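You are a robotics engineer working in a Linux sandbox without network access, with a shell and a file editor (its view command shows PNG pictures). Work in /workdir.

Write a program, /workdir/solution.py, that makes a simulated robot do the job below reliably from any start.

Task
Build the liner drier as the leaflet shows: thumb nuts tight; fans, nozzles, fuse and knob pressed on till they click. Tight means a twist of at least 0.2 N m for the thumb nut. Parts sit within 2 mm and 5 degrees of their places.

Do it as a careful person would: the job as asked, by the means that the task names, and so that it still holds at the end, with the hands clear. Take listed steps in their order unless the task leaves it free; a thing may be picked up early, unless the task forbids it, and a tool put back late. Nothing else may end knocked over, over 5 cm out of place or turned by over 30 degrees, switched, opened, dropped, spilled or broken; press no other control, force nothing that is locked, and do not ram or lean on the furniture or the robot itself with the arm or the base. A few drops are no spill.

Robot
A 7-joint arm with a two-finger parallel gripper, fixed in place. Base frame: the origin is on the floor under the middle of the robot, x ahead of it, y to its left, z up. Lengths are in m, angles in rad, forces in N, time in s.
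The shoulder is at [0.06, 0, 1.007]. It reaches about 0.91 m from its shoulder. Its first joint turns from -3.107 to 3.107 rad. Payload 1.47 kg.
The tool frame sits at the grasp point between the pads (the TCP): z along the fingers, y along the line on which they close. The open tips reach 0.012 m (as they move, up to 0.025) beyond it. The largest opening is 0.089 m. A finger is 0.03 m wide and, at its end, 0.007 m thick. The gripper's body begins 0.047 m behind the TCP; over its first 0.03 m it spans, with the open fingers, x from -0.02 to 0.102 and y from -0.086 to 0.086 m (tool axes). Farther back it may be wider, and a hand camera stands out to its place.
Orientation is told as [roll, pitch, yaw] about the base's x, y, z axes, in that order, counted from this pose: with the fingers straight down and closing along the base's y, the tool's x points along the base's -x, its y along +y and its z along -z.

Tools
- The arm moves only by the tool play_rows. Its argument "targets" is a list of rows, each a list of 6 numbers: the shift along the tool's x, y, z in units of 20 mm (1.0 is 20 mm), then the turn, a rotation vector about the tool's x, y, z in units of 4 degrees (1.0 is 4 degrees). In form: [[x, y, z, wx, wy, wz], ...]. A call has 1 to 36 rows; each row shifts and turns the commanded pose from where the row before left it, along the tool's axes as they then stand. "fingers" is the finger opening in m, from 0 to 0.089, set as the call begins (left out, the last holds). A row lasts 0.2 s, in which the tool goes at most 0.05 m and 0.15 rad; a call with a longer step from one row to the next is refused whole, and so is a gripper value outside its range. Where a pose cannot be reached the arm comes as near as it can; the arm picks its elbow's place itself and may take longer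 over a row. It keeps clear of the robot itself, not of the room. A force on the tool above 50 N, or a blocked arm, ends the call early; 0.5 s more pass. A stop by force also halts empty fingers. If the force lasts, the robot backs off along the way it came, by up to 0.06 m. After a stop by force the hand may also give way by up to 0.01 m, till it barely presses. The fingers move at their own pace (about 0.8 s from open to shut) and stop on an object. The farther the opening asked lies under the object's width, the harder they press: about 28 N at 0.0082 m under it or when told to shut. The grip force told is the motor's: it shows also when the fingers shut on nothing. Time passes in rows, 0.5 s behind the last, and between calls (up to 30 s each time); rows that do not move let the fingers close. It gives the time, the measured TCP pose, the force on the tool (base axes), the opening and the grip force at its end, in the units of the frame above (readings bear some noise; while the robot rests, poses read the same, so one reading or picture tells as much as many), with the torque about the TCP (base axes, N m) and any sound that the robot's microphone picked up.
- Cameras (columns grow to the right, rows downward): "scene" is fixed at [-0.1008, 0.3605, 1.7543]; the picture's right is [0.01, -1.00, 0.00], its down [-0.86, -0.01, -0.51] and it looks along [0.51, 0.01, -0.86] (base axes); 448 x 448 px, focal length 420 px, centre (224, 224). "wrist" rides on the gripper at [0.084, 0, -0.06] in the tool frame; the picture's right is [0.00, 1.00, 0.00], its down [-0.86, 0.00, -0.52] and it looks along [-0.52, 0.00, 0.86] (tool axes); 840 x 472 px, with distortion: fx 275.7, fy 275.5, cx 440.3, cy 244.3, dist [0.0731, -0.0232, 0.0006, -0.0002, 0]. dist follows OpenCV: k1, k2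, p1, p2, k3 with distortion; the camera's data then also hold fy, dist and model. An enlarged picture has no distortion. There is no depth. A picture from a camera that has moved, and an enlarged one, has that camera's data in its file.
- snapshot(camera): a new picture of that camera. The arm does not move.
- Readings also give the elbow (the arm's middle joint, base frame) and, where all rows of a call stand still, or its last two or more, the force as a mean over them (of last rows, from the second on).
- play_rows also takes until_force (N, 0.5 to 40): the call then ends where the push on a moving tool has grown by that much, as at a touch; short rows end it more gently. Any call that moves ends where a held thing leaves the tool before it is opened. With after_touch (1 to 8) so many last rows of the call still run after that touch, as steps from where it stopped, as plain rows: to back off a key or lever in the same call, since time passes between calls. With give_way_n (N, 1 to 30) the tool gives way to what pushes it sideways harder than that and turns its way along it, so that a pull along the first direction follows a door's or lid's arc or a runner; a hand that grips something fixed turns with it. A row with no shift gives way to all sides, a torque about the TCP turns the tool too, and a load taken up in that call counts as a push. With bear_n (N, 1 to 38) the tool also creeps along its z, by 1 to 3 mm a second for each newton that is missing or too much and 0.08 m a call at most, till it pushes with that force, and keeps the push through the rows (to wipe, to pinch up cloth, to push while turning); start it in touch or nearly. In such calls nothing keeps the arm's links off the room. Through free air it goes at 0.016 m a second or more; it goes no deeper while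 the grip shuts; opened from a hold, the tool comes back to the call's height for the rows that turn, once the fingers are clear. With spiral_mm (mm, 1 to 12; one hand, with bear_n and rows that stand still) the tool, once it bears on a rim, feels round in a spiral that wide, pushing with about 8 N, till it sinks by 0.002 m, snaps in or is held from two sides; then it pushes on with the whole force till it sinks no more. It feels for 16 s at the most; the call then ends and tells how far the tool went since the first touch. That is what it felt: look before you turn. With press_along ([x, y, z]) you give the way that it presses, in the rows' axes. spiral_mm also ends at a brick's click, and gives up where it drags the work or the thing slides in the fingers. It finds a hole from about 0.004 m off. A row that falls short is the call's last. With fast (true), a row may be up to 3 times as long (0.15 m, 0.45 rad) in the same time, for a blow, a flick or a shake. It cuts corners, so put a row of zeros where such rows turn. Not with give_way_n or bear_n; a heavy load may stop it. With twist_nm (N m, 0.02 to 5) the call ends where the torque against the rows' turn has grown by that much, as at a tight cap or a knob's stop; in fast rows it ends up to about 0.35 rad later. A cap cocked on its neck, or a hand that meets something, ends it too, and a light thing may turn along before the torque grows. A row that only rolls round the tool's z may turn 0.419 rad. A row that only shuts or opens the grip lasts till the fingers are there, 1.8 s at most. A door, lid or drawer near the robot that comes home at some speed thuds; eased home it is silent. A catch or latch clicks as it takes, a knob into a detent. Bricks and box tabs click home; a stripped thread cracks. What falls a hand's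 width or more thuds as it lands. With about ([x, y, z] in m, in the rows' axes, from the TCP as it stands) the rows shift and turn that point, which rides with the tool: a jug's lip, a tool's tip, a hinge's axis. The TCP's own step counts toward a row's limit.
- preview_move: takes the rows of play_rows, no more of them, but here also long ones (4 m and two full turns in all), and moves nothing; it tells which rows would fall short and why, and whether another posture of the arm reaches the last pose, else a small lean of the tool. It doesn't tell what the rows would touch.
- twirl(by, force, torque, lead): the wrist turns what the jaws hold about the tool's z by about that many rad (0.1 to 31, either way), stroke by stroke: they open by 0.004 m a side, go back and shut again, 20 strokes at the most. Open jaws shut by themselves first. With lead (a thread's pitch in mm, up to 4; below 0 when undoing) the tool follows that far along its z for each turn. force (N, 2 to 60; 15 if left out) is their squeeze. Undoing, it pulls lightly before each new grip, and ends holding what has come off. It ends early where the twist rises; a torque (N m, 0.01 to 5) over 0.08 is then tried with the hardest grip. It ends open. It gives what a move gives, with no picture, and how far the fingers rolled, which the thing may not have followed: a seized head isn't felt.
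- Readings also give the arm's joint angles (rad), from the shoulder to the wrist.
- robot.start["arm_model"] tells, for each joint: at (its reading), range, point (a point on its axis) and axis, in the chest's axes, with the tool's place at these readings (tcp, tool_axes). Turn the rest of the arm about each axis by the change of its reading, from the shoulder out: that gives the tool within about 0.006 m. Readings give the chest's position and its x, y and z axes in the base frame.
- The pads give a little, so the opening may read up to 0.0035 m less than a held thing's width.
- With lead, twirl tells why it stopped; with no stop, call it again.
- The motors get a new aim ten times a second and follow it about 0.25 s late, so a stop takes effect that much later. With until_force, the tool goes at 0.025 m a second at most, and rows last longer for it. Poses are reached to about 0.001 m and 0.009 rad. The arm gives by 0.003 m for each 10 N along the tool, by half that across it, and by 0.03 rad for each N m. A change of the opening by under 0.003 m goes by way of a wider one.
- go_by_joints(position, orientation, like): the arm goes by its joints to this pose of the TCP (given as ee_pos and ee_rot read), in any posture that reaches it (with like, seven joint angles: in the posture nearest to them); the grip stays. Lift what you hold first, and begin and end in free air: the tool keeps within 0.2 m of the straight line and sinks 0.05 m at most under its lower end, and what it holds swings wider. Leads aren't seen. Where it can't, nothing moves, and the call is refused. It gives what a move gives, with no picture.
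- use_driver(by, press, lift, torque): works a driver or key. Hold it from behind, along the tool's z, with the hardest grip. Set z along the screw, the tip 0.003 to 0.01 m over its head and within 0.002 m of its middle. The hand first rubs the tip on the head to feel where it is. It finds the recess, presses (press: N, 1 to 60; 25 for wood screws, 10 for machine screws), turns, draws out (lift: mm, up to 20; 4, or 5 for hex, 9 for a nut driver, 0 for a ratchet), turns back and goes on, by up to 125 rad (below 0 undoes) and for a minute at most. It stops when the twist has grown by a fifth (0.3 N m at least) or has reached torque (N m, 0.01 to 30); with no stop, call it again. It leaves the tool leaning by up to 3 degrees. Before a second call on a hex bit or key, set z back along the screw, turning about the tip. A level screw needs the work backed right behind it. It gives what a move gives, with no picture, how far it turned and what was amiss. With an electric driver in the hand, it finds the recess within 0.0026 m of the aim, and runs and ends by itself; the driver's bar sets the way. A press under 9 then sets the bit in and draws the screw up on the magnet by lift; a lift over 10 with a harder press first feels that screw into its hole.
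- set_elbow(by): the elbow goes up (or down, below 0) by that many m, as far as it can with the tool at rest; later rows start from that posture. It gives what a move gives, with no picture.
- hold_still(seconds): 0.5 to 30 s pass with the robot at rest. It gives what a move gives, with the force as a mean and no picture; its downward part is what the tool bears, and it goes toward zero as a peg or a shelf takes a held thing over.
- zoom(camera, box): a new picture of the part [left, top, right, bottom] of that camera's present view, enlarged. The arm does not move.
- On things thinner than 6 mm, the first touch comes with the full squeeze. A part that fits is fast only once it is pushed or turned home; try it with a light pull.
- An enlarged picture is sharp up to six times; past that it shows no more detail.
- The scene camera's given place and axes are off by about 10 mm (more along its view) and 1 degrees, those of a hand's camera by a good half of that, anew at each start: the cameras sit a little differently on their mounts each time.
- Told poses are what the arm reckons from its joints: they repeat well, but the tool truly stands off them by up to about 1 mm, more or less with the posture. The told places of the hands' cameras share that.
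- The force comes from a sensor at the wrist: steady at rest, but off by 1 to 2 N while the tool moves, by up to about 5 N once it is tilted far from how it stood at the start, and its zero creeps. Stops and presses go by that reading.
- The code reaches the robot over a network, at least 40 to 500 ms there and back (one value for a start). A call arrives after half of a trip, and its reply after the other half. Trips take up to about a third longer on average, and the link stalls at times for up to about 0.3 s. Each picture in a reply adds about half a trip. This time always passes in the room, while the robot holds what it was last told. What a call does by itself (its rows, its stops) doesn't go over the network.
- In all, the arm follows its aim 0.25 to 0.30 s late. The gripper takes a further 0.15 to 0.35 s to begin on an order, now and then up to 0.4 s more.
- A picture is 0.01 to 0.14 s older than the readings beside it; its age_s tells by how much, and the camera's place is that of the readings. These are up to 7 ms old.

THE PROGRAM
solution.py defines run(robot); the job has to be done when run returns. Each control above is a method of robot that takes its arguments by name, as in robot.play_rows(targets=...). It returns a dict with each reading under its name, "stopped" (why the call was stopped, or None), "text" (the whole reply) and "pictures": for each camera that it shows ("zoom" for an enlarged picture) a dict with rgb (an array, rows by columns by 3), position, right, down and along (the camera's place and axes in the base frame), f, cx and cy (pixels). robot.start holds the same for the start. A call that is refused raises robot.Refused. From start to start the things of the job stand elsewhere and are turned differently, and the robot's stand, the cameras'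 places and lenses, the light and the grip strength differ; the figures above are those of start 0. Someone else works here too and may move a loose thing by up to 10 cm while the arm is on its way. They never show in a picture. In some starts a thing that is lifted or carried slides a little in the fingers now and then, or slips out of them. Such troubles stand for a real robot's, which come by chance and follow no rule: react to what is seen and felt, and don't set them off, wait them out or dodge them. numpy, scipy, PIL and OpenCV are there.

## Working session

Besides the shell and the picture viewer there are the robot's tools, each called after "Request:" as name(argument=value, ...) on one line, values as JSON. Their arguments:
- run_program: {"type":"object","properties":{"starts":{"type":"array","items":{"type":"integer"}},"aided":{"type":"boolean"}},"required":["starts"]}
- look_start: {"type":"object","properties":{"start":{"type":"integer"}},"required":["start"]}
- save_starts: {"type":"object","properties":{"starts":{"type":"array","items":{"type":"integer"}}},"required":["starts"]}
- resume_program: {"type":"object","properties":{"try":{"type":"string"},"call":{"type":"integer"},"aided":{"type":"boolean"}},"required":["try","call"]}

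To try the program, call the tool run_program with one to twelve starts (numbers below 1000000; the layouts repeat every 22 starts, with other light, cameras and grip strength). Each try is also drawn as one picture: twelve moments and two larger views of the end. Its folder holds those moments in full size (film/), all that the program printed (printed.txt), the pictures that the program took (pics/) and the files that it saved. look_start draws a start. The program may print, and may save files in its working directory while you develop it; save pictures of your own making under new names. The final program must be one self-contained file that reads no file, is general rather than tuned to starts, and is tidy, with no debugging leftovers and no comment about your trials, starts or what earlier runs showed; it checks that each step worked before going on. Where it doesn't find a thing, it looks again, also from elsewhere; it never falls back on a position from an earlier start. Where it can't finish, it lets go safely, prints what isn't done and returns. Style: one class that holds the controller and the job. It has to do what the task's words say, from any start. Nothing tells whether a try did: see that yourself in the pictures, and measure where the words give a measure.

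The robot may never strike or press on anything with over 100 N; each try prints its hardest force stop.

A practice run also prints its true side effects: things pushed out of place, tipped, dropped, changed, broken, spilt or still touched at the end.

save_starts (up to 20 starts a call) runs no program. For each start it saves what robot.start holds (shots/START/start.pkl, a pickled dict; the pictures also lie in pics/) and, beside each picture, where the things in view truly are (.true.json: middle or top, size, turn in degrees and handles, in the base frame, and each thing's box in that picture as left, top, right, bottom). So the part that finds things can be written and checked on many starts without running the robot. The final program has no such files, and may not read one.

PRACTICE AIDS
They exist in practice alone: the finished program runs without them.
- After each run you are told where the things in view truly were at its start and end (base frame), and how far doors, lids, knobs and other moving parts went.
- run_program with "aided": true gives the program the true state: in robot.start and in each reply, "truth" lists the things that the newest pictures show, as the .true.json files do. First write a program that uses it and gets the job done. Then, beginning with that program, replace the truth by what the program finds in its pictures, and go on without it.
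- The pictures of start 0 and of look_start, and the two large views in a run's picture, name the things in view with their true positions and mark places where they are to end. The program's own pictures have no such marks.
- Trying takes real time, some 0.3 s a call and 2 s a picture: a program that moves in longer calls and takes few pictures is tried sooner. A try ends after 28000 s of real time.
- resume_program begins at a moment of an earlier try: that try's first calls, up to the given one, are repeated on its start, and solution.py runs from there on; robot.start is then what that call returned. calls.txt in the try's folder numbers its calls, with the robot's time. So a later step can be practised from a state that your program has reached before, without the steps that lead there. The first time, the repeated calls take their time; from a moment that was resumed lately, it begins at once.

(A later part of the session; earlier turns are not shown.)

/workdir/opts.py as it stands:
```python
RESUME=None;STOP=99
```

```bash
cd /workdir; ./L 015
```

```text
cal [-2.21 -4.57 -1.04] [-0.1 -0.1 0.3] views 6 [0.74 0.77 0.76 0.66 0.72 0.78] base [363.99 378.37 785.76] [0.17 1.84]
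=== step 0 motor call 29 cpu 15
plan 0.29 final grip [0. 0. 47.] [0. 0. 0.] r0.52
grip share 0.70 [-0. 0.3 -0.5] [0. -0.2 -0. ]
grip share 0.74 [0.2 -0.4 0.4] [-0.1 0.4 0. ]
inspect share 0.74 on base [-100.32 0.63 -17.96] tilt 0.6
=== step 1 motor call 52 cpu 20
plan 0.29 final grip [0. 0. 47.] [0. 0. 0.] r0.50
review gone [] new [('motor', 0.51, [19.0, 484.0, 740.0], 0)] missing []
plan 0.29 final grip [0. 0. 47.] [0. 0. 0.] r0.49
grip share 0.75 [0.4 -0.6 -0.5] [-0.1 0.1 -0. ]
grip share 0.75 [-0.2 0.2 0.5] [0.1 0.1 -0. ]
inspect share 0.77 on base [99.85 0.69 -18.03] tilt 0.7
=== step 2 fan call 85 cpu 26
plan 0.43 final grip [0. 0. 25.] [0. 0. 0.] r0.36
grip share 0.53 [-0.6 0.3 -0. ] [-0.2 -0.2 -0. ]
grip share 0.51 [0.4 0.1 0.3] [-0.5 0.6 -0. ]
#104 play_ until_force=4 n17 p[291.6 447.4 840.6] F[0.5 -1. 0. ] w41.5 mF |row 9: touch||
#105 play_ bear_n=8 spiral_mm=3 n5 p[291.5 446.7 830.3] F[0.5 -0.2 0.2] w41.5 mF[-0.42, -2.25, 3.87] |row 5: it sank and bears again, or is held from two sides|{'the tool went since the first touch': [-0.0001, 
inspect share 0.66 on base [-100.23 -0.07 19.87] tilt 0.4
=== step 3 fan call 109 cpu 30
plan 0.45 final grip [0. 0. 25.] [0. 0. 0.] r0.34
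grip share 0.51 [0. 0.3 -0.1] [-0.5 -0.3 -0. ]
grip share 0.51 [-0.3 0.7 -0.5] [0.3 0.9 -0. ]
#128 play_ until_force=4 n17 p[435.9 309.5 831.5] F[0.2 -0.5 0.1] w41.8 mF |row 17: touch|{'heard': 'snap'}|
inspect share 0.69 on base [99.95 -0.14 19.64] tilt 0.4
=== step 4 duct call 132 cpu 32
plan 0.00 final grip [0. 0. 59.] [0. 0. 0.] r0.65
grip share 0.57 [0.2 0.1 -1. ] [-0. -0.1 -0. ]
grip share 0.57 [-0. 0.2 0. ] [0. 0. 0.]
#151 play_ until_force=4 n13 p[291.4 447. 844.7] F[0.6 -0.4 0.2] w53.3 mF |row 12: touch||
inspect share 0.61 on base [-100.4 -0.22 -0.22] tilt 0.5
=== step 5 duct call 155 cpu 35
plan 0.00 final grip [0. 0. 59.] [0. 0. 0.] r0.58
grip share 0.61 [0.7 -0.2 -1. ] [0.1 0.2 -0. ]
grip share 0.58 [-0.1 0.1 0.4] [-0. -0.1 0. ]
#174 play_ until_force=4 n14 p[436.2 309. 845.1] F[0.4 -0.1 0. ] w53.9 mF |row 13: touch||
inspect share 0.63 on base [100.01 0.09 -0.4 ] tilt 0.6
=== step 6 clamp bar call 178 cpu 37
plan 3.03 final grip [-30. 0. 30.] [0. -15. 0.] r0.30
grip share 0.71 [0.2 0.7 -0.8] [0.6 -0.4 -0.1]
grip share 0.83 [-0.1 0.4 0.5] [-0.2 0. 0. ]
#197 play_ until_force=4 n28 p[341.2 400.5 818.4] F[0.5 -0.5 0.4] w22.0 mF |row 28: touch||
inspect share 0.83 on base [-0.49 0.29 4.65] tilt 0.6
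=== step 7 thumb nut call 201 cpu 39
plan 0.32 final grip [-0. 0. -14.] [-0. -180. -0.] r0.44
grip share 0.43 [-0.1 0.4 0.4] [-0.8 0.2 0. ]
grip share 0.45 [-0.3 0.5 -0. ] [0.2 -0.1 0. ]
#217 play_ until_force=4 n14 p[345.3 395.7 831. ] F[-0.6 -0.5 -0.8] w26.7 mF |row 11: touch||
#219 play_ n25 p[357. 399.5 852. ] F[-0.5 1.6 4.7] w34.7 mF |row 13: the force on the tool passed its limit at 50 N (the readings are from after the stop)|{'stops so far': '1, the hardest at 50 N'}|
#220 play_ n16 p[366.6 398.9 867.2] F[1.6 -0.2 -0.5] w34.7 mF |row 7: the arm was blocked (hand on something outside)|{'the wrist leant on something, up to 16 N': '', 'stops so far': '2, the hardest at 50 N'}|
#221 play_ n11 p[371.8 401.6 881.4] F[0.7 -0.1 -0.4] w34.7 mF |row 3: the arm was blocked|{'the wrist leant on something, up to 52 N': '', 'hardest press of base, trunk or arm so far': '45 N', 'stops so far': '
#222 twirl by=30 force=15 torque=0.3 lead=1 n0 p[371.7 401.5 881. ] F[0.5 0. -0.3] w0.0 mF[0.43, -0.11, -0.24] |the jaws are shut, and hold nothing|{'the wrist leant on something, up to 7 N': '', 'hardest press
#223 play_ fingers=0.035 n1 p[371.5 401.7 880.6] F[0.3 -0.1 -0.3] w34.7 mF[0.5, 0.06, -0.37] ||{'the wrist leant on something, up to 7 N': '', 'hardest press of base, trunk or arm so far': '45 N', 'stops so far
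#224 play_ n4 p[378.1 398.8 880.8] F[0.7 -0.2 -0.3] w34.7 mF |row 3: the arm was blocked (hand on something outside)|{'the wrist leant on something, up to 26 N': '', 'hardest press of base, trunk or arm so far'
inspect share 0.19 on base [-27.15 0.31 25.45] tilt 176.0
=== step 8 thumb nut call 226 cpu 42
plan 0.31 final grip [0. 0. 26.] [0. 0. 0.] r0.52
#227 play_ fingers=0.035 n29 p[571.8 70.3 883.4] F[0.3 -0.1 -0.1] w34.7 mF[0.65, -0.26, -0.25] ||{'the wrist leant on something, up to 4 N': '', 'hardest press of base, trunk or arm so far': '45 N', 'stops so f
#230 play_ n3 p[569.7 69. 824. ] F[0.4 -0.5 -0.6] w34.7 mF ||{'hardest press of base, trunk or arm so far': '45 N', 'stops so far': '4, the hardest at 50 N'}|
#232 play_ until_force=5 n10 p[569.1 69.3 778. ] F[0.1 -0.1 -0.2] w34.7 mF ||{'hardest press of base, trunk or arm so far': '45 N', 'stops so far': '4, the hardest at 50 N'}|
#233 play_ until_force=5 n4 p[569.4 69.3 774.6] F[0.3 -0.3 0. ] w34.7 mF ||{'hardest press of base, trunk or arm so far': '45 N', 'stops so far': '4, the hardest at 50 N'}|
#234 play_ fingers=0 n1 p[569.3 68.3 774.5] F[0.5 -0.3 -0.2] w26.0 mF[0.43, -0.27, -0.13] ||{'hardest press of base, trunk or arm so far': '45 N', 'stops so far': '4, the hardest at 50 N'}|
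#235 play_ n4 p[570.3 68.2 825.3] F[0.7 -0.4 -0.6] w26.0 mF ||{'hardest press of base, trunk or arm so far': '45 N', 'stops so far': '4, the hardest at 50 N'}|
grip share 0.55 [-0.8 0.9 0.2] [0.4 0.2 0. ]
#237 play_ n15 p[381.9 361.1 859.3] F[0.5 0. -1. ] w26.0 mF ||{'hardest press of base, trunk or arm so far': '45 N', 'stops so far': '4, the hardest at 50 N'}|
grip share 0.56 [-0.1 -0. -0. ] [0. -0.1 -0. ]
#240 play_ n1 p[380.2 362.2 858.4] F[0.6 -0.3 -0.7] w26.0 mF ||{'hardest press of base, trunk or arm so far': '45 N', 'stops so far': '4, the hardest at 50 N'}|
#241 play_ until_force=4 n5 p[379.9 361.5 839.6] F[0.5 -0.6 -0.7] w26.0 mF ||{'hardest press of base, trunk or arm so far': '45 N', 'stops so far': '4, the hardest at 50 N'}|
#242 play_ n1 p[379.2 362.7 840.6] F[0.3 -0.3 -0.7] w26.0 mF ||{'hardest press of base, trunk or arm so far': '45 N', 'stops so far': '4, the hardest at 50 N'}|
#243 play_ n1 p[380.2 362.4 840.3] F[0.1 -0.3 -1. ] w26.0 mF ||{'hardest press of base, trunk or arm so far': '45 N', 'stops so far': '4, the hardest at 50 N'}|
#244 play_ n1 p[379.7 362. 840.1] F[0.4 0. -0.7] w26.0 mF ||{'hardest press of base, trunk or arm so far': '45 N', 'stops so far': '4, the hardest at 50 N'}|
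#245 play_ until_force=4 n14 p[379.3 361.7 830.4] F[0.2 -0.8 0. ] w26.0 mF |row 12: touch|{'hardest press of base, trunk or arm so far': '45 N', 'stops so far': '4, the hardest at 50 N'}|
#246 play_ fingers=0.035 n1 p[379.3 361.7 830.4] F[0.4 0. -0.2] w34.4 mF[0.19, -0.37, -0.33] ||{'hardest press of base, trunk or arm so far': '45 N', 'stops so far': '4, the hardest at 50 N'}|
#247 play_ n1 p[379.9 361.7 833. ] F[0.3 -0.4 -0.2] w34.4 mF ||{'hardest press of base, trunk or arm so far': '45 N', 'stops so far': '4, the hardest at 50 N'}|
#248 play_ n1 p[379.7 361.8 833. ] F[0.2 0.1 -0.2] w34.4 mF ||{'hardest press of base, trunk or arm so far': '45 N', 'stops so far': '4, the hardest at 50 N'}|
#249 twirl by=30 force=15 torque=0.3 lead=1 n0 p[380.5 362.8 830.4] F[0.6 -0.1 -0.5] w40.3 mF[0.49, -0.2, -0.4] ||{'hardest press of base, trunk or arm so far': '45 N', 'stops so far': '4, the hardest at 50 N',
#250 twirl by=30 force=15 torque=0.3 lead=1 n0 p[380.5 362.8 828.6] F[0.3 -0.1 -0.4] w40.3 mF[0.35, 0.04, -0.35] ||{'hardest press of base, trunk or arm so far': '45 N', 'stops so far': '4, the hardest at 50 N'
#251 twirl by=30 force=15 torque=0.3 lead=1 n0 p[380.5 362.4 828.3] F[0.5 -0.2 -0.6] w40.3 mF[0.4, -0.19, -0.36] |the twist at the wrist rose to the torque asked for|{'hardest press of base, trunk or arm so far
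#252 play_ fingers=0.0403 n1 p[380.5 362.4 828.3] F[0.3 0. -0.2] w40.3 mF[0.49, -0.22, -0.39] ||{'hardest press of base, trunk or arm so far': '45 N', 'stops so far': '4, the hardest at 50 N'}|
#253 play_ n4 p[380.5 362.5 878.2] F[0.4 -0.1 -0.2] w40.3 mF ||{'hardest press of base, trunk or arm so far': '45 N', 'stops so far': '4, the hardest at 50 N'}|
inspect share 0.67 on base [26.31 -0.48 11.87] tilt 1.0
=== step 9 knob call 255 cpu 44
plan 0.31 final grip [0. 0. 26.] [0. 0. 0.] r0.60
#256 play_ fingers=0.035 n16 p[655.6 91.9 884.1] F[0.3 -0.3 -0.1] w34.7 mF[0.65, -0.68, 0.04] ||{'hardest press of base, trunk or arm so far': '45 N', 'stops so far': '4, the hardest at 50 N'}|
#259 play_ n3 p[654.4 90.5 824.9] F[0.6 -0.2 -0.1] w34.7 mF ||{'hardest press of base, trunk or arm so far': '45 N', 'stops so far': '4, the hardest at 50 N'}|
#261 play_ until_force=5 n10 p[653.3 90.7 777.9] F[0.5 0. -0.2] w34.7 mF ||{'hardest press of base, trunk or arm so far': '45 N', 'stops so far': '4, the hardest at 50 N'}|
#262 play_ until_force=5 n4 p[652.5 90.9 773.5] F[0.7 -0.2 -0.1] w34.7 mF ||{'hardest press of base, trunk or arm so far': '45 N', 'stops so far': '4, the hardest at 50 N'}|
#263 play_ fingers=0 n1 p[652.6 90.9 774. ] F[0.2 0. 0.3] w26.7 mF[0.28, -0.11, 0.15] ||{'hardest press of base, trunk or arm so far': '45 N', 'stops so far': '4, the hardest at 50 N'}|
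#264 play_ n4 p[652.8 90.5 823.7] F[0.5 0.1 -0.1] w26.7 mF ||{'hardest press of base, trunk or arm so far': '45 N', 'stops so far': '4, the hardest at 50 N'}|
grip share 0.70 [0.2 -0.2 -1.2] [-0. -0.1 -0. ]
#266 play_ n18 p[347.8 311.6 842.5] F[0.4 -0.4 -0.5] w26.7 mF ||{'hardest press of base, trunk or arm so far': '45 N', 'stops so far': '4, the hardest at 50 N'}|
grip share 0.69 [-0. -0. 0.3] [0.2 0.4 -0. ]
#269 play_ n1 p[345.9 313.3 842.2] F[0.3 -0.3 -0.2] w26.7 mF ||{'hardest press of base, trunk or arm so far': '45 N', 'stops so far': '4, the hardest at 50 N'}|
#270 play_ until_force=4 n5 p[345.6 312.7 824.8] F[0.2 -0.2 -0.2] w26.7 mF ||{'hardest press of base, trunk or arm so far': '45 N', 'stops so far': '4, the hardest at 50 N'}|
#271 play_ n1 p[345.7 314. 825. ] F[0.7 0.1 0. ] w26.7 mF ||{'hardest press of base, trunk or arm so far': '45 N', 'stops so far': '4, the hardest at 50 N'}|
#272 play_ n1 p[345.8 314. 824.9] F[0.4 -0.2 -0.1] w26.7 mF ||{'hardest press of base, trunk or arm so far': '45 N', 'stops so far': '4, the hardest at 50 N'}|
#273 play_ n1 p[346.8 312.6 824.8] F[0.5 -0.2 -0.1] w26.7 mF ||{'hardest press of base, trunk or arm so far': '45 N', 'stops so far': '4, the hardest at 50 N'}|
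#274 play_ until_force=4 n17 p[345.7 313.2 810.8] F[1.5 0.8 -2.3] w26.7 mF |row 16: touch|{'heard': 'snap', 'hardest press of base, trunk or arm so far': '45 N', 'stops so far': '4, the hardest at 50 N'}|
#275 play_ n1 p[345.7 313.3 810.8] F[-0.2 -2.8 0.4] w26.7 mF ||{'hardest press of base, trunk or arm so far': '45 N', 'stops so far': '4, the hardest at 50 N'}|
#276 play_ n1 p[345.7 313.3 810.8] F[0.5 -0.8 -0.3] w26.7 mF ||{'hardest press of base, trunk or arm so far': '45 N', 'stops so far': '4, the hardest at 50 N'}|
#277 play_ fingers=0.035 n1 p[345.7 313.3 810.8] F[0.3 -0.1 -0.1] w34.7 mF[0.37, -0.34, -0.22] ||{'hardest press of base, trunk or arm so far': '45 N', 'stops so far': '4, the hardest at 50 N'}|
#278 play_ n4 p[345. 313.4 861.3] F[0.6 -0.3 -0.3] w34.7 mF ||{'hardest press of base, trunk or arm so far': '45 N', 'stops so far': '4, the hardest at 50 N'}|
inspect share 0.72 on base [35.3 -58.44 -0.43] tilt 1.2
=== step 10 fuse call 280 cpu 46
plan 0.28 final grip [0. 0. 42.] [0. 0. 0.] r0.46
#281 play_ fingers=0.027 n12 p[133.4 453. 901.2] F[0.2 0.1 -0.4] w26.7 mF[-0.03, -0.21, -0.16] ||{'hardest press of base, trunk or arm so far': '45 N', 'stops so far': '4, the hardest at 50 N'}|
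#284 play_ n3 p[133.1 452.5 840.5] F[0.5 -0.4 -0.1] w26.7 mF ||{'hardest press of base, trunk or arm so far': '45 N', 'stops so far': '4, the hardest at 50 N'}|
#286 play_ until_force=5 n10 p[132.7 450.9 794.6] F[0.3 -0.4 -0.5] w26.7 mF ||{'hardest press of base, trunk or arm so far': '45 N', 'stops so far': '4, the hardest at 50 N'}|
#287 play_ until_force=5 n5 p[132.5 451.6 790.6] F[0.7 -0.2 -0.2] w26.7 mF ||{'hardest press of base, trunk or arm so far': '45 N', 'stops so far': '4, the hardest at 50 N'}|
#288 play_ fingers=0 n1 p[132.5 451.6 790.6] F[0.4 -0.2 -0.3] w18.0 mF[0.65, -0.11, -0.29] ||{'hardest press of base, trunk or arm so far': '45 N', 'stops so far': '4, the hardest at 50 N'}|
#289 play_ n4 p[132.1 451.4 840.1] F[0.6 -0.1 -0.5] w18.0 mF ||{'hardest press of base, trunk or arm so far': '45 N', 'stops so far': '4, the hardest at 50 N'}|
grip share 0.69 [-0.2 -0.1 -0.6] [-0. -0. 0.]
#291 play_ n11 p[298.2 360.2 847.5] F[0.1 -0.4 -0.5] w18.0 mF ||{'hardest press of base, trunk or arm so far': '45 N', 'stops so far': '4, the hardest at 50 N'}|
grip share 0.72 [0. 0.1 0.7] [-0. 0.2 0. ]
#294 play_ n1 p[296.4 362. 847.6] F[0.4 -0.2 -0.2] w18.0 mF ||{'hardest press of base, trunk or arm so far': '45 N', 'stops so far': '4, the hardest at 50 N'}|
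#295 play_ until_force=4 n5 p[294.1 362. 829.6] F[0.9 -0.4 -0.3] w18.0 mF ||{'hardest press of base, trunk or arm so far': '45 N', 'stops so far': '4, the hardest at 50 N'}|
#296 play_ n1 p[296.5 361.4 829.7] F[0.3 -0.4 -0.1] w18.0 mF ||{'hardest press of base, trunk or arm so far': '45 N', 'stops so far': '4, the hardest at 50 N'}|
#297 play_ n1 p[293.8 361.7 828.4] F[0.4 -0.1 -0.2] w18.0 mF ||{'hardest press of base, trunk or arm so far': '45 N', 'stops so far': '4, the hardest at 50 N'}|
#298 play_ n1 p[295.9 361.5 830.5] F[0.2 -0.2 -0.2] w18.0 mF ||{'hardest press of base, trunk or arm so far': '45 N', 'stops so far': '4, the hardest at 50 N'}|
#299 play_ until_force=4 n22 p[295.7 362. 820.6] F[0.6 1.1 -1.4] w18.0 mF |row 12: touch|{'hardest press of base, trunk or arm so far': '45 N', 'stops so far': '4, the hardest at 50 N'}|
grip share 0.65 [-0.1 -0. -0.3] [0.1 0.1 -0. ]
#301 play_ bear_n=8 n6 p[295.7 362. 816.5] F[-2.1 -2. 7.5] w18.0 mF[-1.59, -1.94, 5.66] ||{'hardest press of base, trunk or arm so far': '45 N', 'stops so far': '4, the hardest at 50 N'}|
#302 play_ bear_n=12 n6 p[295.5 361.9 812.1] F[-1.6 -1.8 7.9] w18.0 mF[-2.15, -2.19, 8.76] ||{'heard': 'snap', 'hardest press of base, trunk or arm so far': '45 N', 'stops so far': '4, the hardest at 50 N'}|
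#303 play_ n1 p[295.5 361.9 812. ] F[-0.5 -0.2 4.1] w18.0 mF ||{'hardest press of base, trunk or arm so far': '45 N', 'stops so far': '4, the hardest at 50 N'}|
#304 play_ n1 p[295.5 361.9 812. ] F[0.4 2. 2.2] w18.0 mF ||{'hardest press of base, trunk or arm so far': '45 N', 'stops so far': '4, the hardest at 50 N'}|
#305 play_ fingers=0.027 n1 p[295. 361.2 811.7] F[0.5 -0.2 0.2] w26.7 mF[0.6, 0.79, 0.14] ||{'hardest press of base, trunk or arm so far': '45 N', 'stops so far': '4, the hardest at 50 N'}|
#306 play_ n4 p[294.9 361.1 861.7] F[0.4 -0.1 -0.2] w26.7 mF ||{'hardest press of base, trunk or arm so far': '45 N', 'stops so far': '4, the hardest at 50 N'}|
inspect share 0.76 on base [-34.93 -58.83 -16.79] tilt 0.1
=== step 11 filter call 308 cpu 48
plan 3.21 grip [-0. -17. 33.] [51. -51. 79.] r0.54
#309 play_ fingers=0.079 n13 p[107.5 563.9 876.2] F[0.1 -0.4 -0.3] w79.7 mF[-0.11, -0.09, 0.15] ||{'hardest press of base, trunk or arm so far': '45 N', 'stops so far': '4, the hardest at 50 N'}|
< truncated lines 134-178 >
... so far': '45 N', 'stops so far': '4, the hardest at 50 N'}|
#365 play_ n4 p[122.9 511.8 835.4] F[0.5 -0.4 -0.9] w70.1 mF ||{'hardest press of base, trunk or arm so far': '45 N', 'stops so far': '4, the hardest at 50 N'}|
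grip share 0.57 [-1. -0.3 -0.6] [-0. -2.3 -0.1]
#367 play_ n15 p[405.9 421.6 845.2] F[-0.2 -0.1 -0.2] w70.1 mF ||{'hardest press of base, trunk or arm so far': '45 N', 'stops so far': '4, the hardest at 50 N'}|
grip share 0.61 [-0.6 -0.2 0.6] [-0. -0.3 -0.1]
#370 play_ n1 p[401.4 423.2 843. ] F[0.4 -0.2 -0.8] w70.1 mF ||{'hardest press of base, trunk or arm so far': '45 N', 'stops so far': '4, the hardest at 50 N'}|
#371 play_ until_force=4 n5 p[402.9 423.1 825. ] F[-0.2 0.3 -0.6] w70.1 mF ||{'hardest press of base, trunk or arm so far': '45 N', 'stops so far': '4, the hardest at 50 N'}|
#372 play_ n1 p[401.5 422.8 826.5] F[0.5 0.1 -0.9] w70.1 mF ||{'hardest press of base, trunk or arm so far': '45 N', 'stops so far': '4, the hardest at 50 N'}|
#373 play_ n1 p[402.6 423.2 825.1] F[0.2 0. -0.8] w70.1 mF ||{'hardest press of base, trunk or arm so far': '45 N', 'stops so far': '4, the hardest at 50 N'}|
#374 play_ n1 p[402.5 423.5 825.2] F[0.6 -0.2 -0.6] w70.1 mF ||{'hardest press of base, trunk or arm so far': '45 N', 'stops so far': '4, the hardest at 50 N'}|
#375 play_ until_force=4 n23 p[401.5 422.4 821.4] F[-0.2 -0.6 -0.4] w70.1 mF |row 7: touch|{'hardest press of base, trunk or arm so far': '45 N', 'stops so far': '4, the hardest at 50 N'}|
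#376 play_ bear_n=8 spiral_mm=3 n5 p[402.3 423.8 805. ] F[-4.9 -8.1 8.4] w70.1 mF[0.14, -0.23, 6.45] ||{'the tool went since the first touch': [0.0006, 0.0014, -0.0002], 'hardest press of base, trunk or arm so 
#377 play_ n1 p[402. 423.8 805.2] F[-1.6 -4.5 2.2] w70.1 mF ||{'hardest press of base, trunk or arm so far': '45 N', 'stops so far': '4, the hardest at 50 N'}|
#378 play_ n1 p[401.8 423.7 805.2] F[-0.6 -2.5 0.6] w70.1 mF ||{'hardest press of base, trunk or arm so far': '45 N', 'stops so far': '4, the hardest at 50 N'}|
#379 play_ fingers=0.0701 n1 p[402.6 425. 806.1] F[1.7 -1. 0.1] w70.4 mF[0.3, -1.01, -0.12] ||{'hardest press of base, trunk or arm so far': '45 N', 'stops so far': '4, the hardest at 50 N'}|
#380 play_ n4 p[401. 423.6 855.6] F[0.3 0. -1.1] w70.7 mF ||{'hardest press of base, trunk or arm so far': '45 N', 'stops so far': '4, the hardest at 50 N'}|
inspect share 0.31 on base [-0.08 60.16 -19.36] tilt 3.4
=== step 12 heater barrel call 382 cpu 55
plan 0.01 final grip [0. 0. 32.] [0. 0. 0.] r0.59
#383 play_ fingers=0.063 n18 p[6.6 585.9 890.1] F[0.6 0.2 -0.9] w70.7 mF[0.38, 0.06, -0.94] ||{'hardest press of base, trunk or arm so far': '45 N', 'stops so far': '4, the hardest at 50 N'}|
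#386 play_ n3 p[6.6 584.5 831.1] F[0.5 -0.2 -1.1] w70.7 mF ||{'hardest press of base, trunk or arm so far': '45 N', 'stops so far': '4, the hardest at 50 N'}|
#388 play_ until_force=5 n10 p[5.8 584.4 826.4] F[0.5 0. -0.1] w70.7 mF |row 4: touch|{'hardest press of base, trunk or arm so far': '45 N', 'stops so far': '4, the hardest at 50 N'}|
#389 play_ fingers=0.063 n1 p[5.8 584.4 826.4] F[0.5 0.2 0.2] w70.7 mF[0.46, 0.2, -0.21] ||{'hardest press of base, trunk or arm so far': '45 N', 'stops so far': '4, the hardest at 50 N'}|
#390 play_ n4 p[6.2 584.3 876.1] F[0.5 0.2 -0.6] w70.7 mF ||{'hardest press of base, trunk or arm so far': '45 N', 'stops so far': '4, the hardest at 50 N'}|
!! heater barrel: the fingers didn't close on the part
#391 play_ fingers=0.089 n9 p[14.6 496. 989.3] F[0.4 0.1 -0.6] w88.3 mF[0.45, -0.47, -0.19] ||{'hardest press of base, trunk or arm so far': '45 N', 'stops so far': '4, the hardest at 50 N'}|
#393 play_ fingers=0.089 n8 p[3.2 611.4 986.8] F[0.6 0.3 -0.5] w88.3 mF[0.37, 0.29, -0.19] ||{'hardest press of base, trunk or arm so far': '45 N', 'stops so far': '4, the hardest at 50 N'}|
review gone [] new [('heater barrel', 0.57, [7.0, 585.0, 748.0], 0)] missing []
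plan 0.01 final grip [0. 0. 32.] [0. 0. 0.] r0.59
#395 play_ fingers=0.063 n8 p[7.4 584.6 890.9] F[0.1 0.2 -0.5] w62.3 mF[0.21, 0.15, -0.97] ||{'hardest press of base, trunk or arm so far': '45 N', 'stops so far': '4, the hardest at 50 N'}|
#398 play_ n3 p[6.4 585.2 830.1] F[0. 0.2 -0.2] w62.3 mF ||{'hardest press of base, trunk or arm so far': '45 N', 'stops so far': '4, the hardest at 50 N'}|
#400 play_ until_force=5 n10 p[6.4 584.2 783.7] F[0.3 -0.1 -0.4] w62.3 mF ||{'hardest press of base, trunk or arm so far': '45 N', 'stops so far': '4, the hardest at 50 N'}|
#401 play_ until_force=5 n4 p[6.6 584.1 781.4] F[0.5 0.2 -0.7] w62.3 mF ||{'hardest press of base, trunk or arm so far': '45 N', 'stops so far': '4, the hardest at 50 N'}|
#402 play_ fingers=0 n1 p[6.3 584.6 780.7] F[0.4 0.1 -0.7] w53.9 mF[0.49, 0.02, -0.45] ||{'hardest press of base, trunk or arm so far': '45 N', 'stops so far': '4, the hardest at 50 N'}|
#403 play_ n4 p[6.1 583.9 831. ] F[0.2 0. -1.2] w53.9 mF ||{'hardest press of base, trunk or arm so far': '45 N', 'stops so far': '4, the hardest at 50 N'}|
grip share 0.50 [0.6 -0.4 -0.6] [-0.1 0.2 -0. ]
#405 play_ n14 p[292.2 447.6 903.2] F[0.5 0.1 -1.1] w53.9 mF ||{'hardest press of base, trunk or arm so far': '45 N', 'stops so far': '4, the hardest at 50 N'}|
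grip share 0.56 [-0.5 -0.5 10.7] [1. -0.6 -0. ]
#408 play_ n1 p[288.5 449. 914.7] F[0.4 0.1 -1. ] w53.9 mF ||{'hardest press of base, trunk or arm so far': '45 N', 'stops so far': '4, the hardest at 50 N'}|
#409 play_ until_force=4 n5 p[288.3 449.1 896.3] F[0.7 0.2 -0.9] w53.9 mF ||{'hardest press of base, trunk or arm so far': '45 N', 'stops so far': '4, the hardest at 50 N'}|
#410 play_ n1 p[288.6 448.9 897.6] F[0.6 -0.1 -1.2] w53.9 mF ||{'hardest press of base, trunk or arm so far': '45 N', 'stops so far': '4, the hardest at 50 N'}|
#411 play_ n1 p[288.5 448.8 895.5] F[0.8 0.3 -0.9] w53.9 mF ||{'hardest press of base, trunk or arm so far': '45 N', 'stops so far': '4, the hardest at 50 N'}|
#412 play_ n1 p[288.3 448.6 897.2] F[0.5 -0.2 -1. ] w53.9 mF ||{'hardest press of base, trunk or arm so far': '45 N', 'stops so far': '4, the hardest at 50 N'}|
#413 play_ until_force=4 n15 p[288.5 449.2 885.8] F[0.1 0. -0.2] w53.9 mF |row 15: touch|{'hardest press of base, trunk or arm so far': '45 N', 'stops so far': '4, the hardest at 50 N'}|
#414 play_ fingers=0.063 n1 p[288.5 449.1 885.8] F[0.6 0.1 -0.5] w63.2 mF[0.39, 0.06, -0.47] ||{'hardest press of base, trunk or arm so far': '45 N', 'stops so far': '4, the hardest at 50 N'}|
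#415 play_ n4 p[287.7 448.6 935.4] F[0.4 -0.2 -0.4] w63.2 mF ||{'hardest press of base, trunk or arm so far': '45 N', 'stops so far': '4, the hardest at 50 N'}|
inspect share 0.65 on base [-100.24 0.44 57.18] tilt 0.1
=== step 13 heater barrel call 417 cpu 59
plan 0.01 final grip [0. 0. 32.] [0. 0. 0.] r0.63
#418 play_ fingers=0.063 n12 p[495.1 449.2 883.2] F[0.3 -0.2 0.1] w63.2 mF ||{'hardest press of base, trunk or arm so far': '45 N', 'stops so far': '4, the hardest at 50 N'}|
#421 play_ n3 p[493.8 450.1 822.2] F[0.1 -0.1 -0.7] w63.2 mF ||{'hardest press of base, trunk or arm so far': '45 N', 'stops so far': '4, the hardest at 50 N'}|
#423 play_ until_force=5 n10 p[493.9 450.7 776.3] F[0.5 0.1 -0.6] w63.2 mF ||{'hardest press of base, trunk or arm so far': '45 N', 'stops so far': '4, the hardest at 50 N'}|
#424 play_ until_force=5 n4 p[493.4 449.5 772. ] F[0.4 0.2 -0.4] w63.2 mF ||{'hardest press of base, trunk or arm so far': '45 N', 'stops so far': '4, the hardest at 50 N'}|
#425 play_ fingers=0 n1 p[493.5 449.6 772.2] F[0.6 0.2 -0.4] w53.9 mF[0.55, 0.17, -0.43] ||{'hardest press of base, trunk or arm so far': '45 N', 'stops so far': '4, the hardest at 50 N'}|
#426 play_ n4 p[493.3 449.6 821.3] F[0.9 -0.1 -1.9] w53.9 mF ||{'hardest press of base, trunk or arm so far': '45 N', 'stops so far': '4, the hardest at 50 N'}|
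grip share 0.53 [-0. 0.2 -0.5] [0. 0.3 0. ]
#428 play_ n11 p[435.4 308.8 903.6] F[0.6 -0.1 -1.2] w53.9 mF ||{'hardest press of base, trunk or arm so far': '45 N', 'stops so far': '4, the hardest at 50 N'}|
grip share 0.52 [0.6 -0. 9. ] [0.1 -0.3 0. ]
#431 play_ n1 p[432.1 310.2 912.2] F[0.9 -0.2 -1.2] w53.9 mF ||{'hardest press of base, trunk or arm so far': '45 N', 'stops so far': '4, the hardest at 50 N'}|
#432 play_ until_force=4 n5 p[431.9 310.1 894.3] F[0.4 -0.1 -1.3] w53.9 mF ||{'hardest press of base, trunk or arm so far': '45 N', 'stops so far': '4, the hardest at 50 N'}|
#433 play_ until_force=4 n15 p[431.7 310.5 883.7] F[0.2 0.1 0. ] w53.9 mF |row 15: touch|{'hardest press of base, trunk or arm so far': '45 N', 'stops so far': '4, the hardest at 50 N'}|
#434 play_ fingers=0.063 n1 p[431.7 310.5 883.7] F[0.6 0.1 -0.4] w63.2 mF[0.43, 0.03, -0.44] ||{'hardest press of base, trunk or arm so far': '45 N', 'stops so far': '4, the hardest at 50 N'}|
#435 play_ n4 p[431.3 309.4 933.8] F[0.5 -0.3 -0.7] w63.2 mF ||{'hardest press of base, trunk or arm so far': '45 N', 'stops so far': '4, the hardest at 50 N'}|
inspect share 0.67 on base [99.33 -0.79 57.32] tilt 0.4
=== step 14 nozzle call 437 cpu 61
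plan 0.23 final grip [0. 0. 32.] [0. 0. 0.] r0.46
#438 play_ fingers=0.063 n13 p[515.3 23.8 888.7] F[0.7 0.2 -0.4] w63.2 mF[0.54, -0.28, -0.56] ||{'hardest press of base, trunk or arm so far': '45 N', 'stops so far': '4, the hardest at 50 N'}|
#441 play_ n3 p[515.1 21.9 830.8] F[0.5 -0.1 -0.5] w63.2 mF ||{'hardest press of base, trunk or arm so far': '45 N', 'stops so far': '4, the hardest at 50 N'}|
#443 play_ until_force=5 n10 p[515.7 23.5 785.1] F[0.5 0. -0.1] w63.2 mF ||{'hardest press of base, trunk or arm so far': '45 N', 'stops so far': '4, the hardest at 50 N'}|
#444 play_ until_force=5 n5 p[514.7 22.6 781. ] F[0.6 -0.4 -0.3] w63.2 mF ||{'hardest press of base, trunk or arm so far': '45 N', 'stops so far': '4, the hardest at 50 N'}|
#445 play_ fingers=0 n1 p[514.8 22.7 781.2] F[0.3 -0.1 -0.4] w53.3 mF[0.47, -0.22, -0.31] ||{'hardest press of base, trunk or arm so far': '45 N', 'stops so far': '4, the hardest at 50 N'}|
#446 play_ n4 p[514.6 22.4 830.6] F[0.1 -0.1 -0.9] w53.3 mF ||{'hardest press of base, trunk or arm so far': '45 N', 'stops so far': '4, the hardest at 50 N'}|
grip share 0.61 [0.2 0.7 0. ] [-0.1 0.2 -0. ]
#448 play_ n20 p[290.6 447.9 931.6] F[0.4 -0.2 -0.7] w53.3 mF ||{'hardest press of base, trunk or arm so far': '45 N', 'stops so far': '4, the hardest at 50 N'}|
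grip share 0.56 [-0.8 -0.2 0.1] [-0. 0. 0.]
#451 play_ n1 p[289. 450.3 934.1] F[0.3 -0.3 -0.3] w53.3 mF ||{'hardest press of base, trunk or arm so far': '45 N', 'stops so far': '4, the hardest at 50 N'}|
#452 play_ until_force=4 n5 p[290. 450.5 914.5] F[0.8 -0.2 -0.4] w53.3 mF ||{'hardest press of base, trunk or arm so far': '45 N', 'stops so far': '4, the hardest at 50 N'}|
#453 play_ n1 p[288.9 450.4 915.6] F[0.6 0.1 -0.7] w53.3 mF ||{'hardest press of base, trunk or arm so far': '45 N', 'stops so far': '4, the hardest at 50 N'}|
#454 play_ n1 p[290.1 450.4 914.6] F[0.5 -0.1 -1. ] w53.3 mF ||{'hardest press of base, trunk or arm so far': '45 N', 'stops so far': '4, the hardest at 50 N'}|
#455 play_ n1 p[288.8 450.3 915.7] F[0.2 -0.4 -0.7] w53.3 mF ||{'hardest press of base, trunk or arm so far': '45 N', 'stops so far': '4, the hardest at 50 N'}|
#456 play_ until_force=4 n15 p[288.8 449.7 909.9] F[0.5 -0.5 -0.3] w53.3 mF |row 9: touch|{'hardest press of base, trunk or arm so far': '45 N', 'stops so far': '4, the hardest at 50 N'}|
#457 play_ bear_n=8 spiral_mm=3 n5 p[290.3 450.1 906.2] F[0.4 -0.5 -0.2] w53.3 mF[-1.03, -4.48, 6.66] |row 5: it sank and bears again, or is held from two sides|{'the tool went since the first touch': [0.0013, 
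#458 play_ fingers=0.063 n1 p[290.3 450.1 906.2] F[0.9 -0.3 -0.6] w63.2 mF[0.77, -0.36, -0.43] ||{'hardest press of base, trunk or arm so far': '45 N', 'stops so far': '4, the hardest at 50 N'}|
#459 play_ n4 p[290.6 450. 956.4] F[0.9 -0.1 -0.5] w63.2 mF ||{'hardest press of base, trunk or arm so far': '45 N', 'stops so far': '4, the hardest at 50 N'}|
inspect share 0.68 on base [-99.75 0.4 86.33] tilt 3.0
=== step 15 nozzle call 461 cpu 63
plan 0.81 final grip [-9. 0. 32.] [0. 0. 0.] r0.71
#462 play_ fingers=0.063 n15 p[141.9 700. 889.9] F[0.8 -0.1 -0.5] w63.2 mF[0.41, 0.08, -0.08] ||{'hardest press of base, trunk or arm so far': '45 N', 'stops so far': '4, the hardest at 50 N'}|
#465 play_ n3 p[141.7 708.5 831.1] F[0.9 -0.2 -0.2] w63.2 mF ||{'hardest press of base, trunk or arm so far': '45 N', 'stops so far': '4, the hardest at 50 N'}|
#467 play_ until_force=5 n10 p[143.1 707.3 783. ] F[0.5 -0.1 -0.1] w63.2 mF ||{'hardest press of base, trunk or arm so far': '45 N', 'stops so far': '4, the hardest at 50 N'}|
#468 play_ until_force=5 n3 p[144.5 707.4 781.4] F[0.5 -0.3 -0.5] w63.2 mF ||{'hardest press of base, trunk or arm so far': '45 N', 'stops so far': '4, the hardest at 50 N'}|
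#469 play_ fingers=0 n1 p[143.7 707.1 781.6] F[0.8 0. -0.7] w53.9 mF[0.77, -0.16, -0.4] ||{'hardest press of base, trunk or arm so far': '45 N', 'stops so far': '4, the hardest at 50 N'}|
#470 play_ n4 p[143.5 708.1 831.5] F[0.7 -0.5 -0.6] w53.9 mF ||{'hardest press of base, trunk or arm so far': '45 N', 'stops so far': '4, the hardest at 50 N'}|
grip share 0.64 [-0.5 -0.1 -0.7] [-0.1 0.3 0. ]
#472 play_ n22 p[428.6 302.5 933.1] F[0.5 -0.3 -0.6] w53.9 mF ||{'hardest press of base, trunk or arm so far': '45 N', 'stops so far': '4, the hardest at 50 N'}|
grip share 0.62 [-0.1 -0.1 1. ] [0.1 -0.1 0. ]
#475 play_ n1 p[425.4 305.4 932.8] F[0.8 0. -0.7] w53.9 mF ||{'hardest press of base, trunk or arm so far': '45 N', 'stops so far': '4, the hardest at 50 N'}|
#476 play_ until_force=4 n5 p[425.4 306.3 914.3] F[0.4 -0.4 -0.7] w53.9 mF ||{'hardest press of base, trunk or arm so far': '45 N', 'stops so far': '4, the hardest at 50 N'}|
#477 play_ n1 p[425.1 305. 915.2] F[0.7 -0.5 -0.8] w53.9 mF ||{'hardest press of base, trunk or arm so far': '45 N', 'stops so far': '4, the hardest at 50 N'}|
#478 play_ n1 p[425.3 305.9 915. ] F[0.5 -0.5 -0.7] w53.9 mF ||{'hardest press of base, trunk or arm so far': '45 N', 'stops so far': '4, the hardest at 50 N'}|
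#479 play_ until_force=4 n15 p[425.6 305.8 910.4] F[0.6 -0.6 -0.8] w53.9 mF |row 9: touch|{'hardest press of base, trunk or arm so far': '45 N', 'stops so far': '4, the hardest at 50 N'}|
#480 play_ bear_n=8 spiral_mm=3 n5 p[424.9 305.1 905.6] F[0.6 0.5 -0.5] w53.9 mF[-0.77, -0.9, 6.74] |row 5: it sank and bears again, or is held from two sides|{'the tool went since the first touch': [-0.0008, -
#481 play_ fingers=0.063 n1 p[424.9 305.1 905.6] F[0.4 -0.1 -0.5] w62.9 mF[0.47, -0.01, -0.45] ||{'hardest press of base, trunk or arm so far': '45 N', 'stops so far': '4, the hardest at 50 N'}|
#482 play_ n4 p[425.2 304.5 956.1] F[0.7 0.1 -0.5] w62.9 mF ||{'hardest press of base, trunk or arm so far': '45 N', 'stops so far': '4, the hardest at 50 N'}|
inspect share 0.68 on base [98.38 -1.36 85.62] tilt 0.4
end cpu 66
```

```bash
cd /workdir && wc -l src/*.py hooks*.py opts.py && cat build.sh L
```

```text
  177 src/a_geo.py
  101 src/b_models.py
  113 src/c_fit.py
   69 src/d_arm.py
   91 src/e_map.py
  244 src/f_find.py
  206 src/g_plan.py
  444 src/h_job.py
   86 hooks.py
   31 hooks2.py
    1 opts.py
 1563 total
#!/bin/bash
# ./build.sh [dev]
cd /workdir; cat src/*.py > solution.py; [ "$1" = dev ] && cat hooks.py >> solution.py; python3 -m py_compile solution.py && wc -l solution.py
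#!/bin/bash
# L [run] [pattern-to-drop]
R=$(ls -d /workdir/runs/${1}* | tail -1); cut -c1-${W:-210} $R/log.txt | grep -Ev "${2:-^(locate|base share|seat|parts)}"
```

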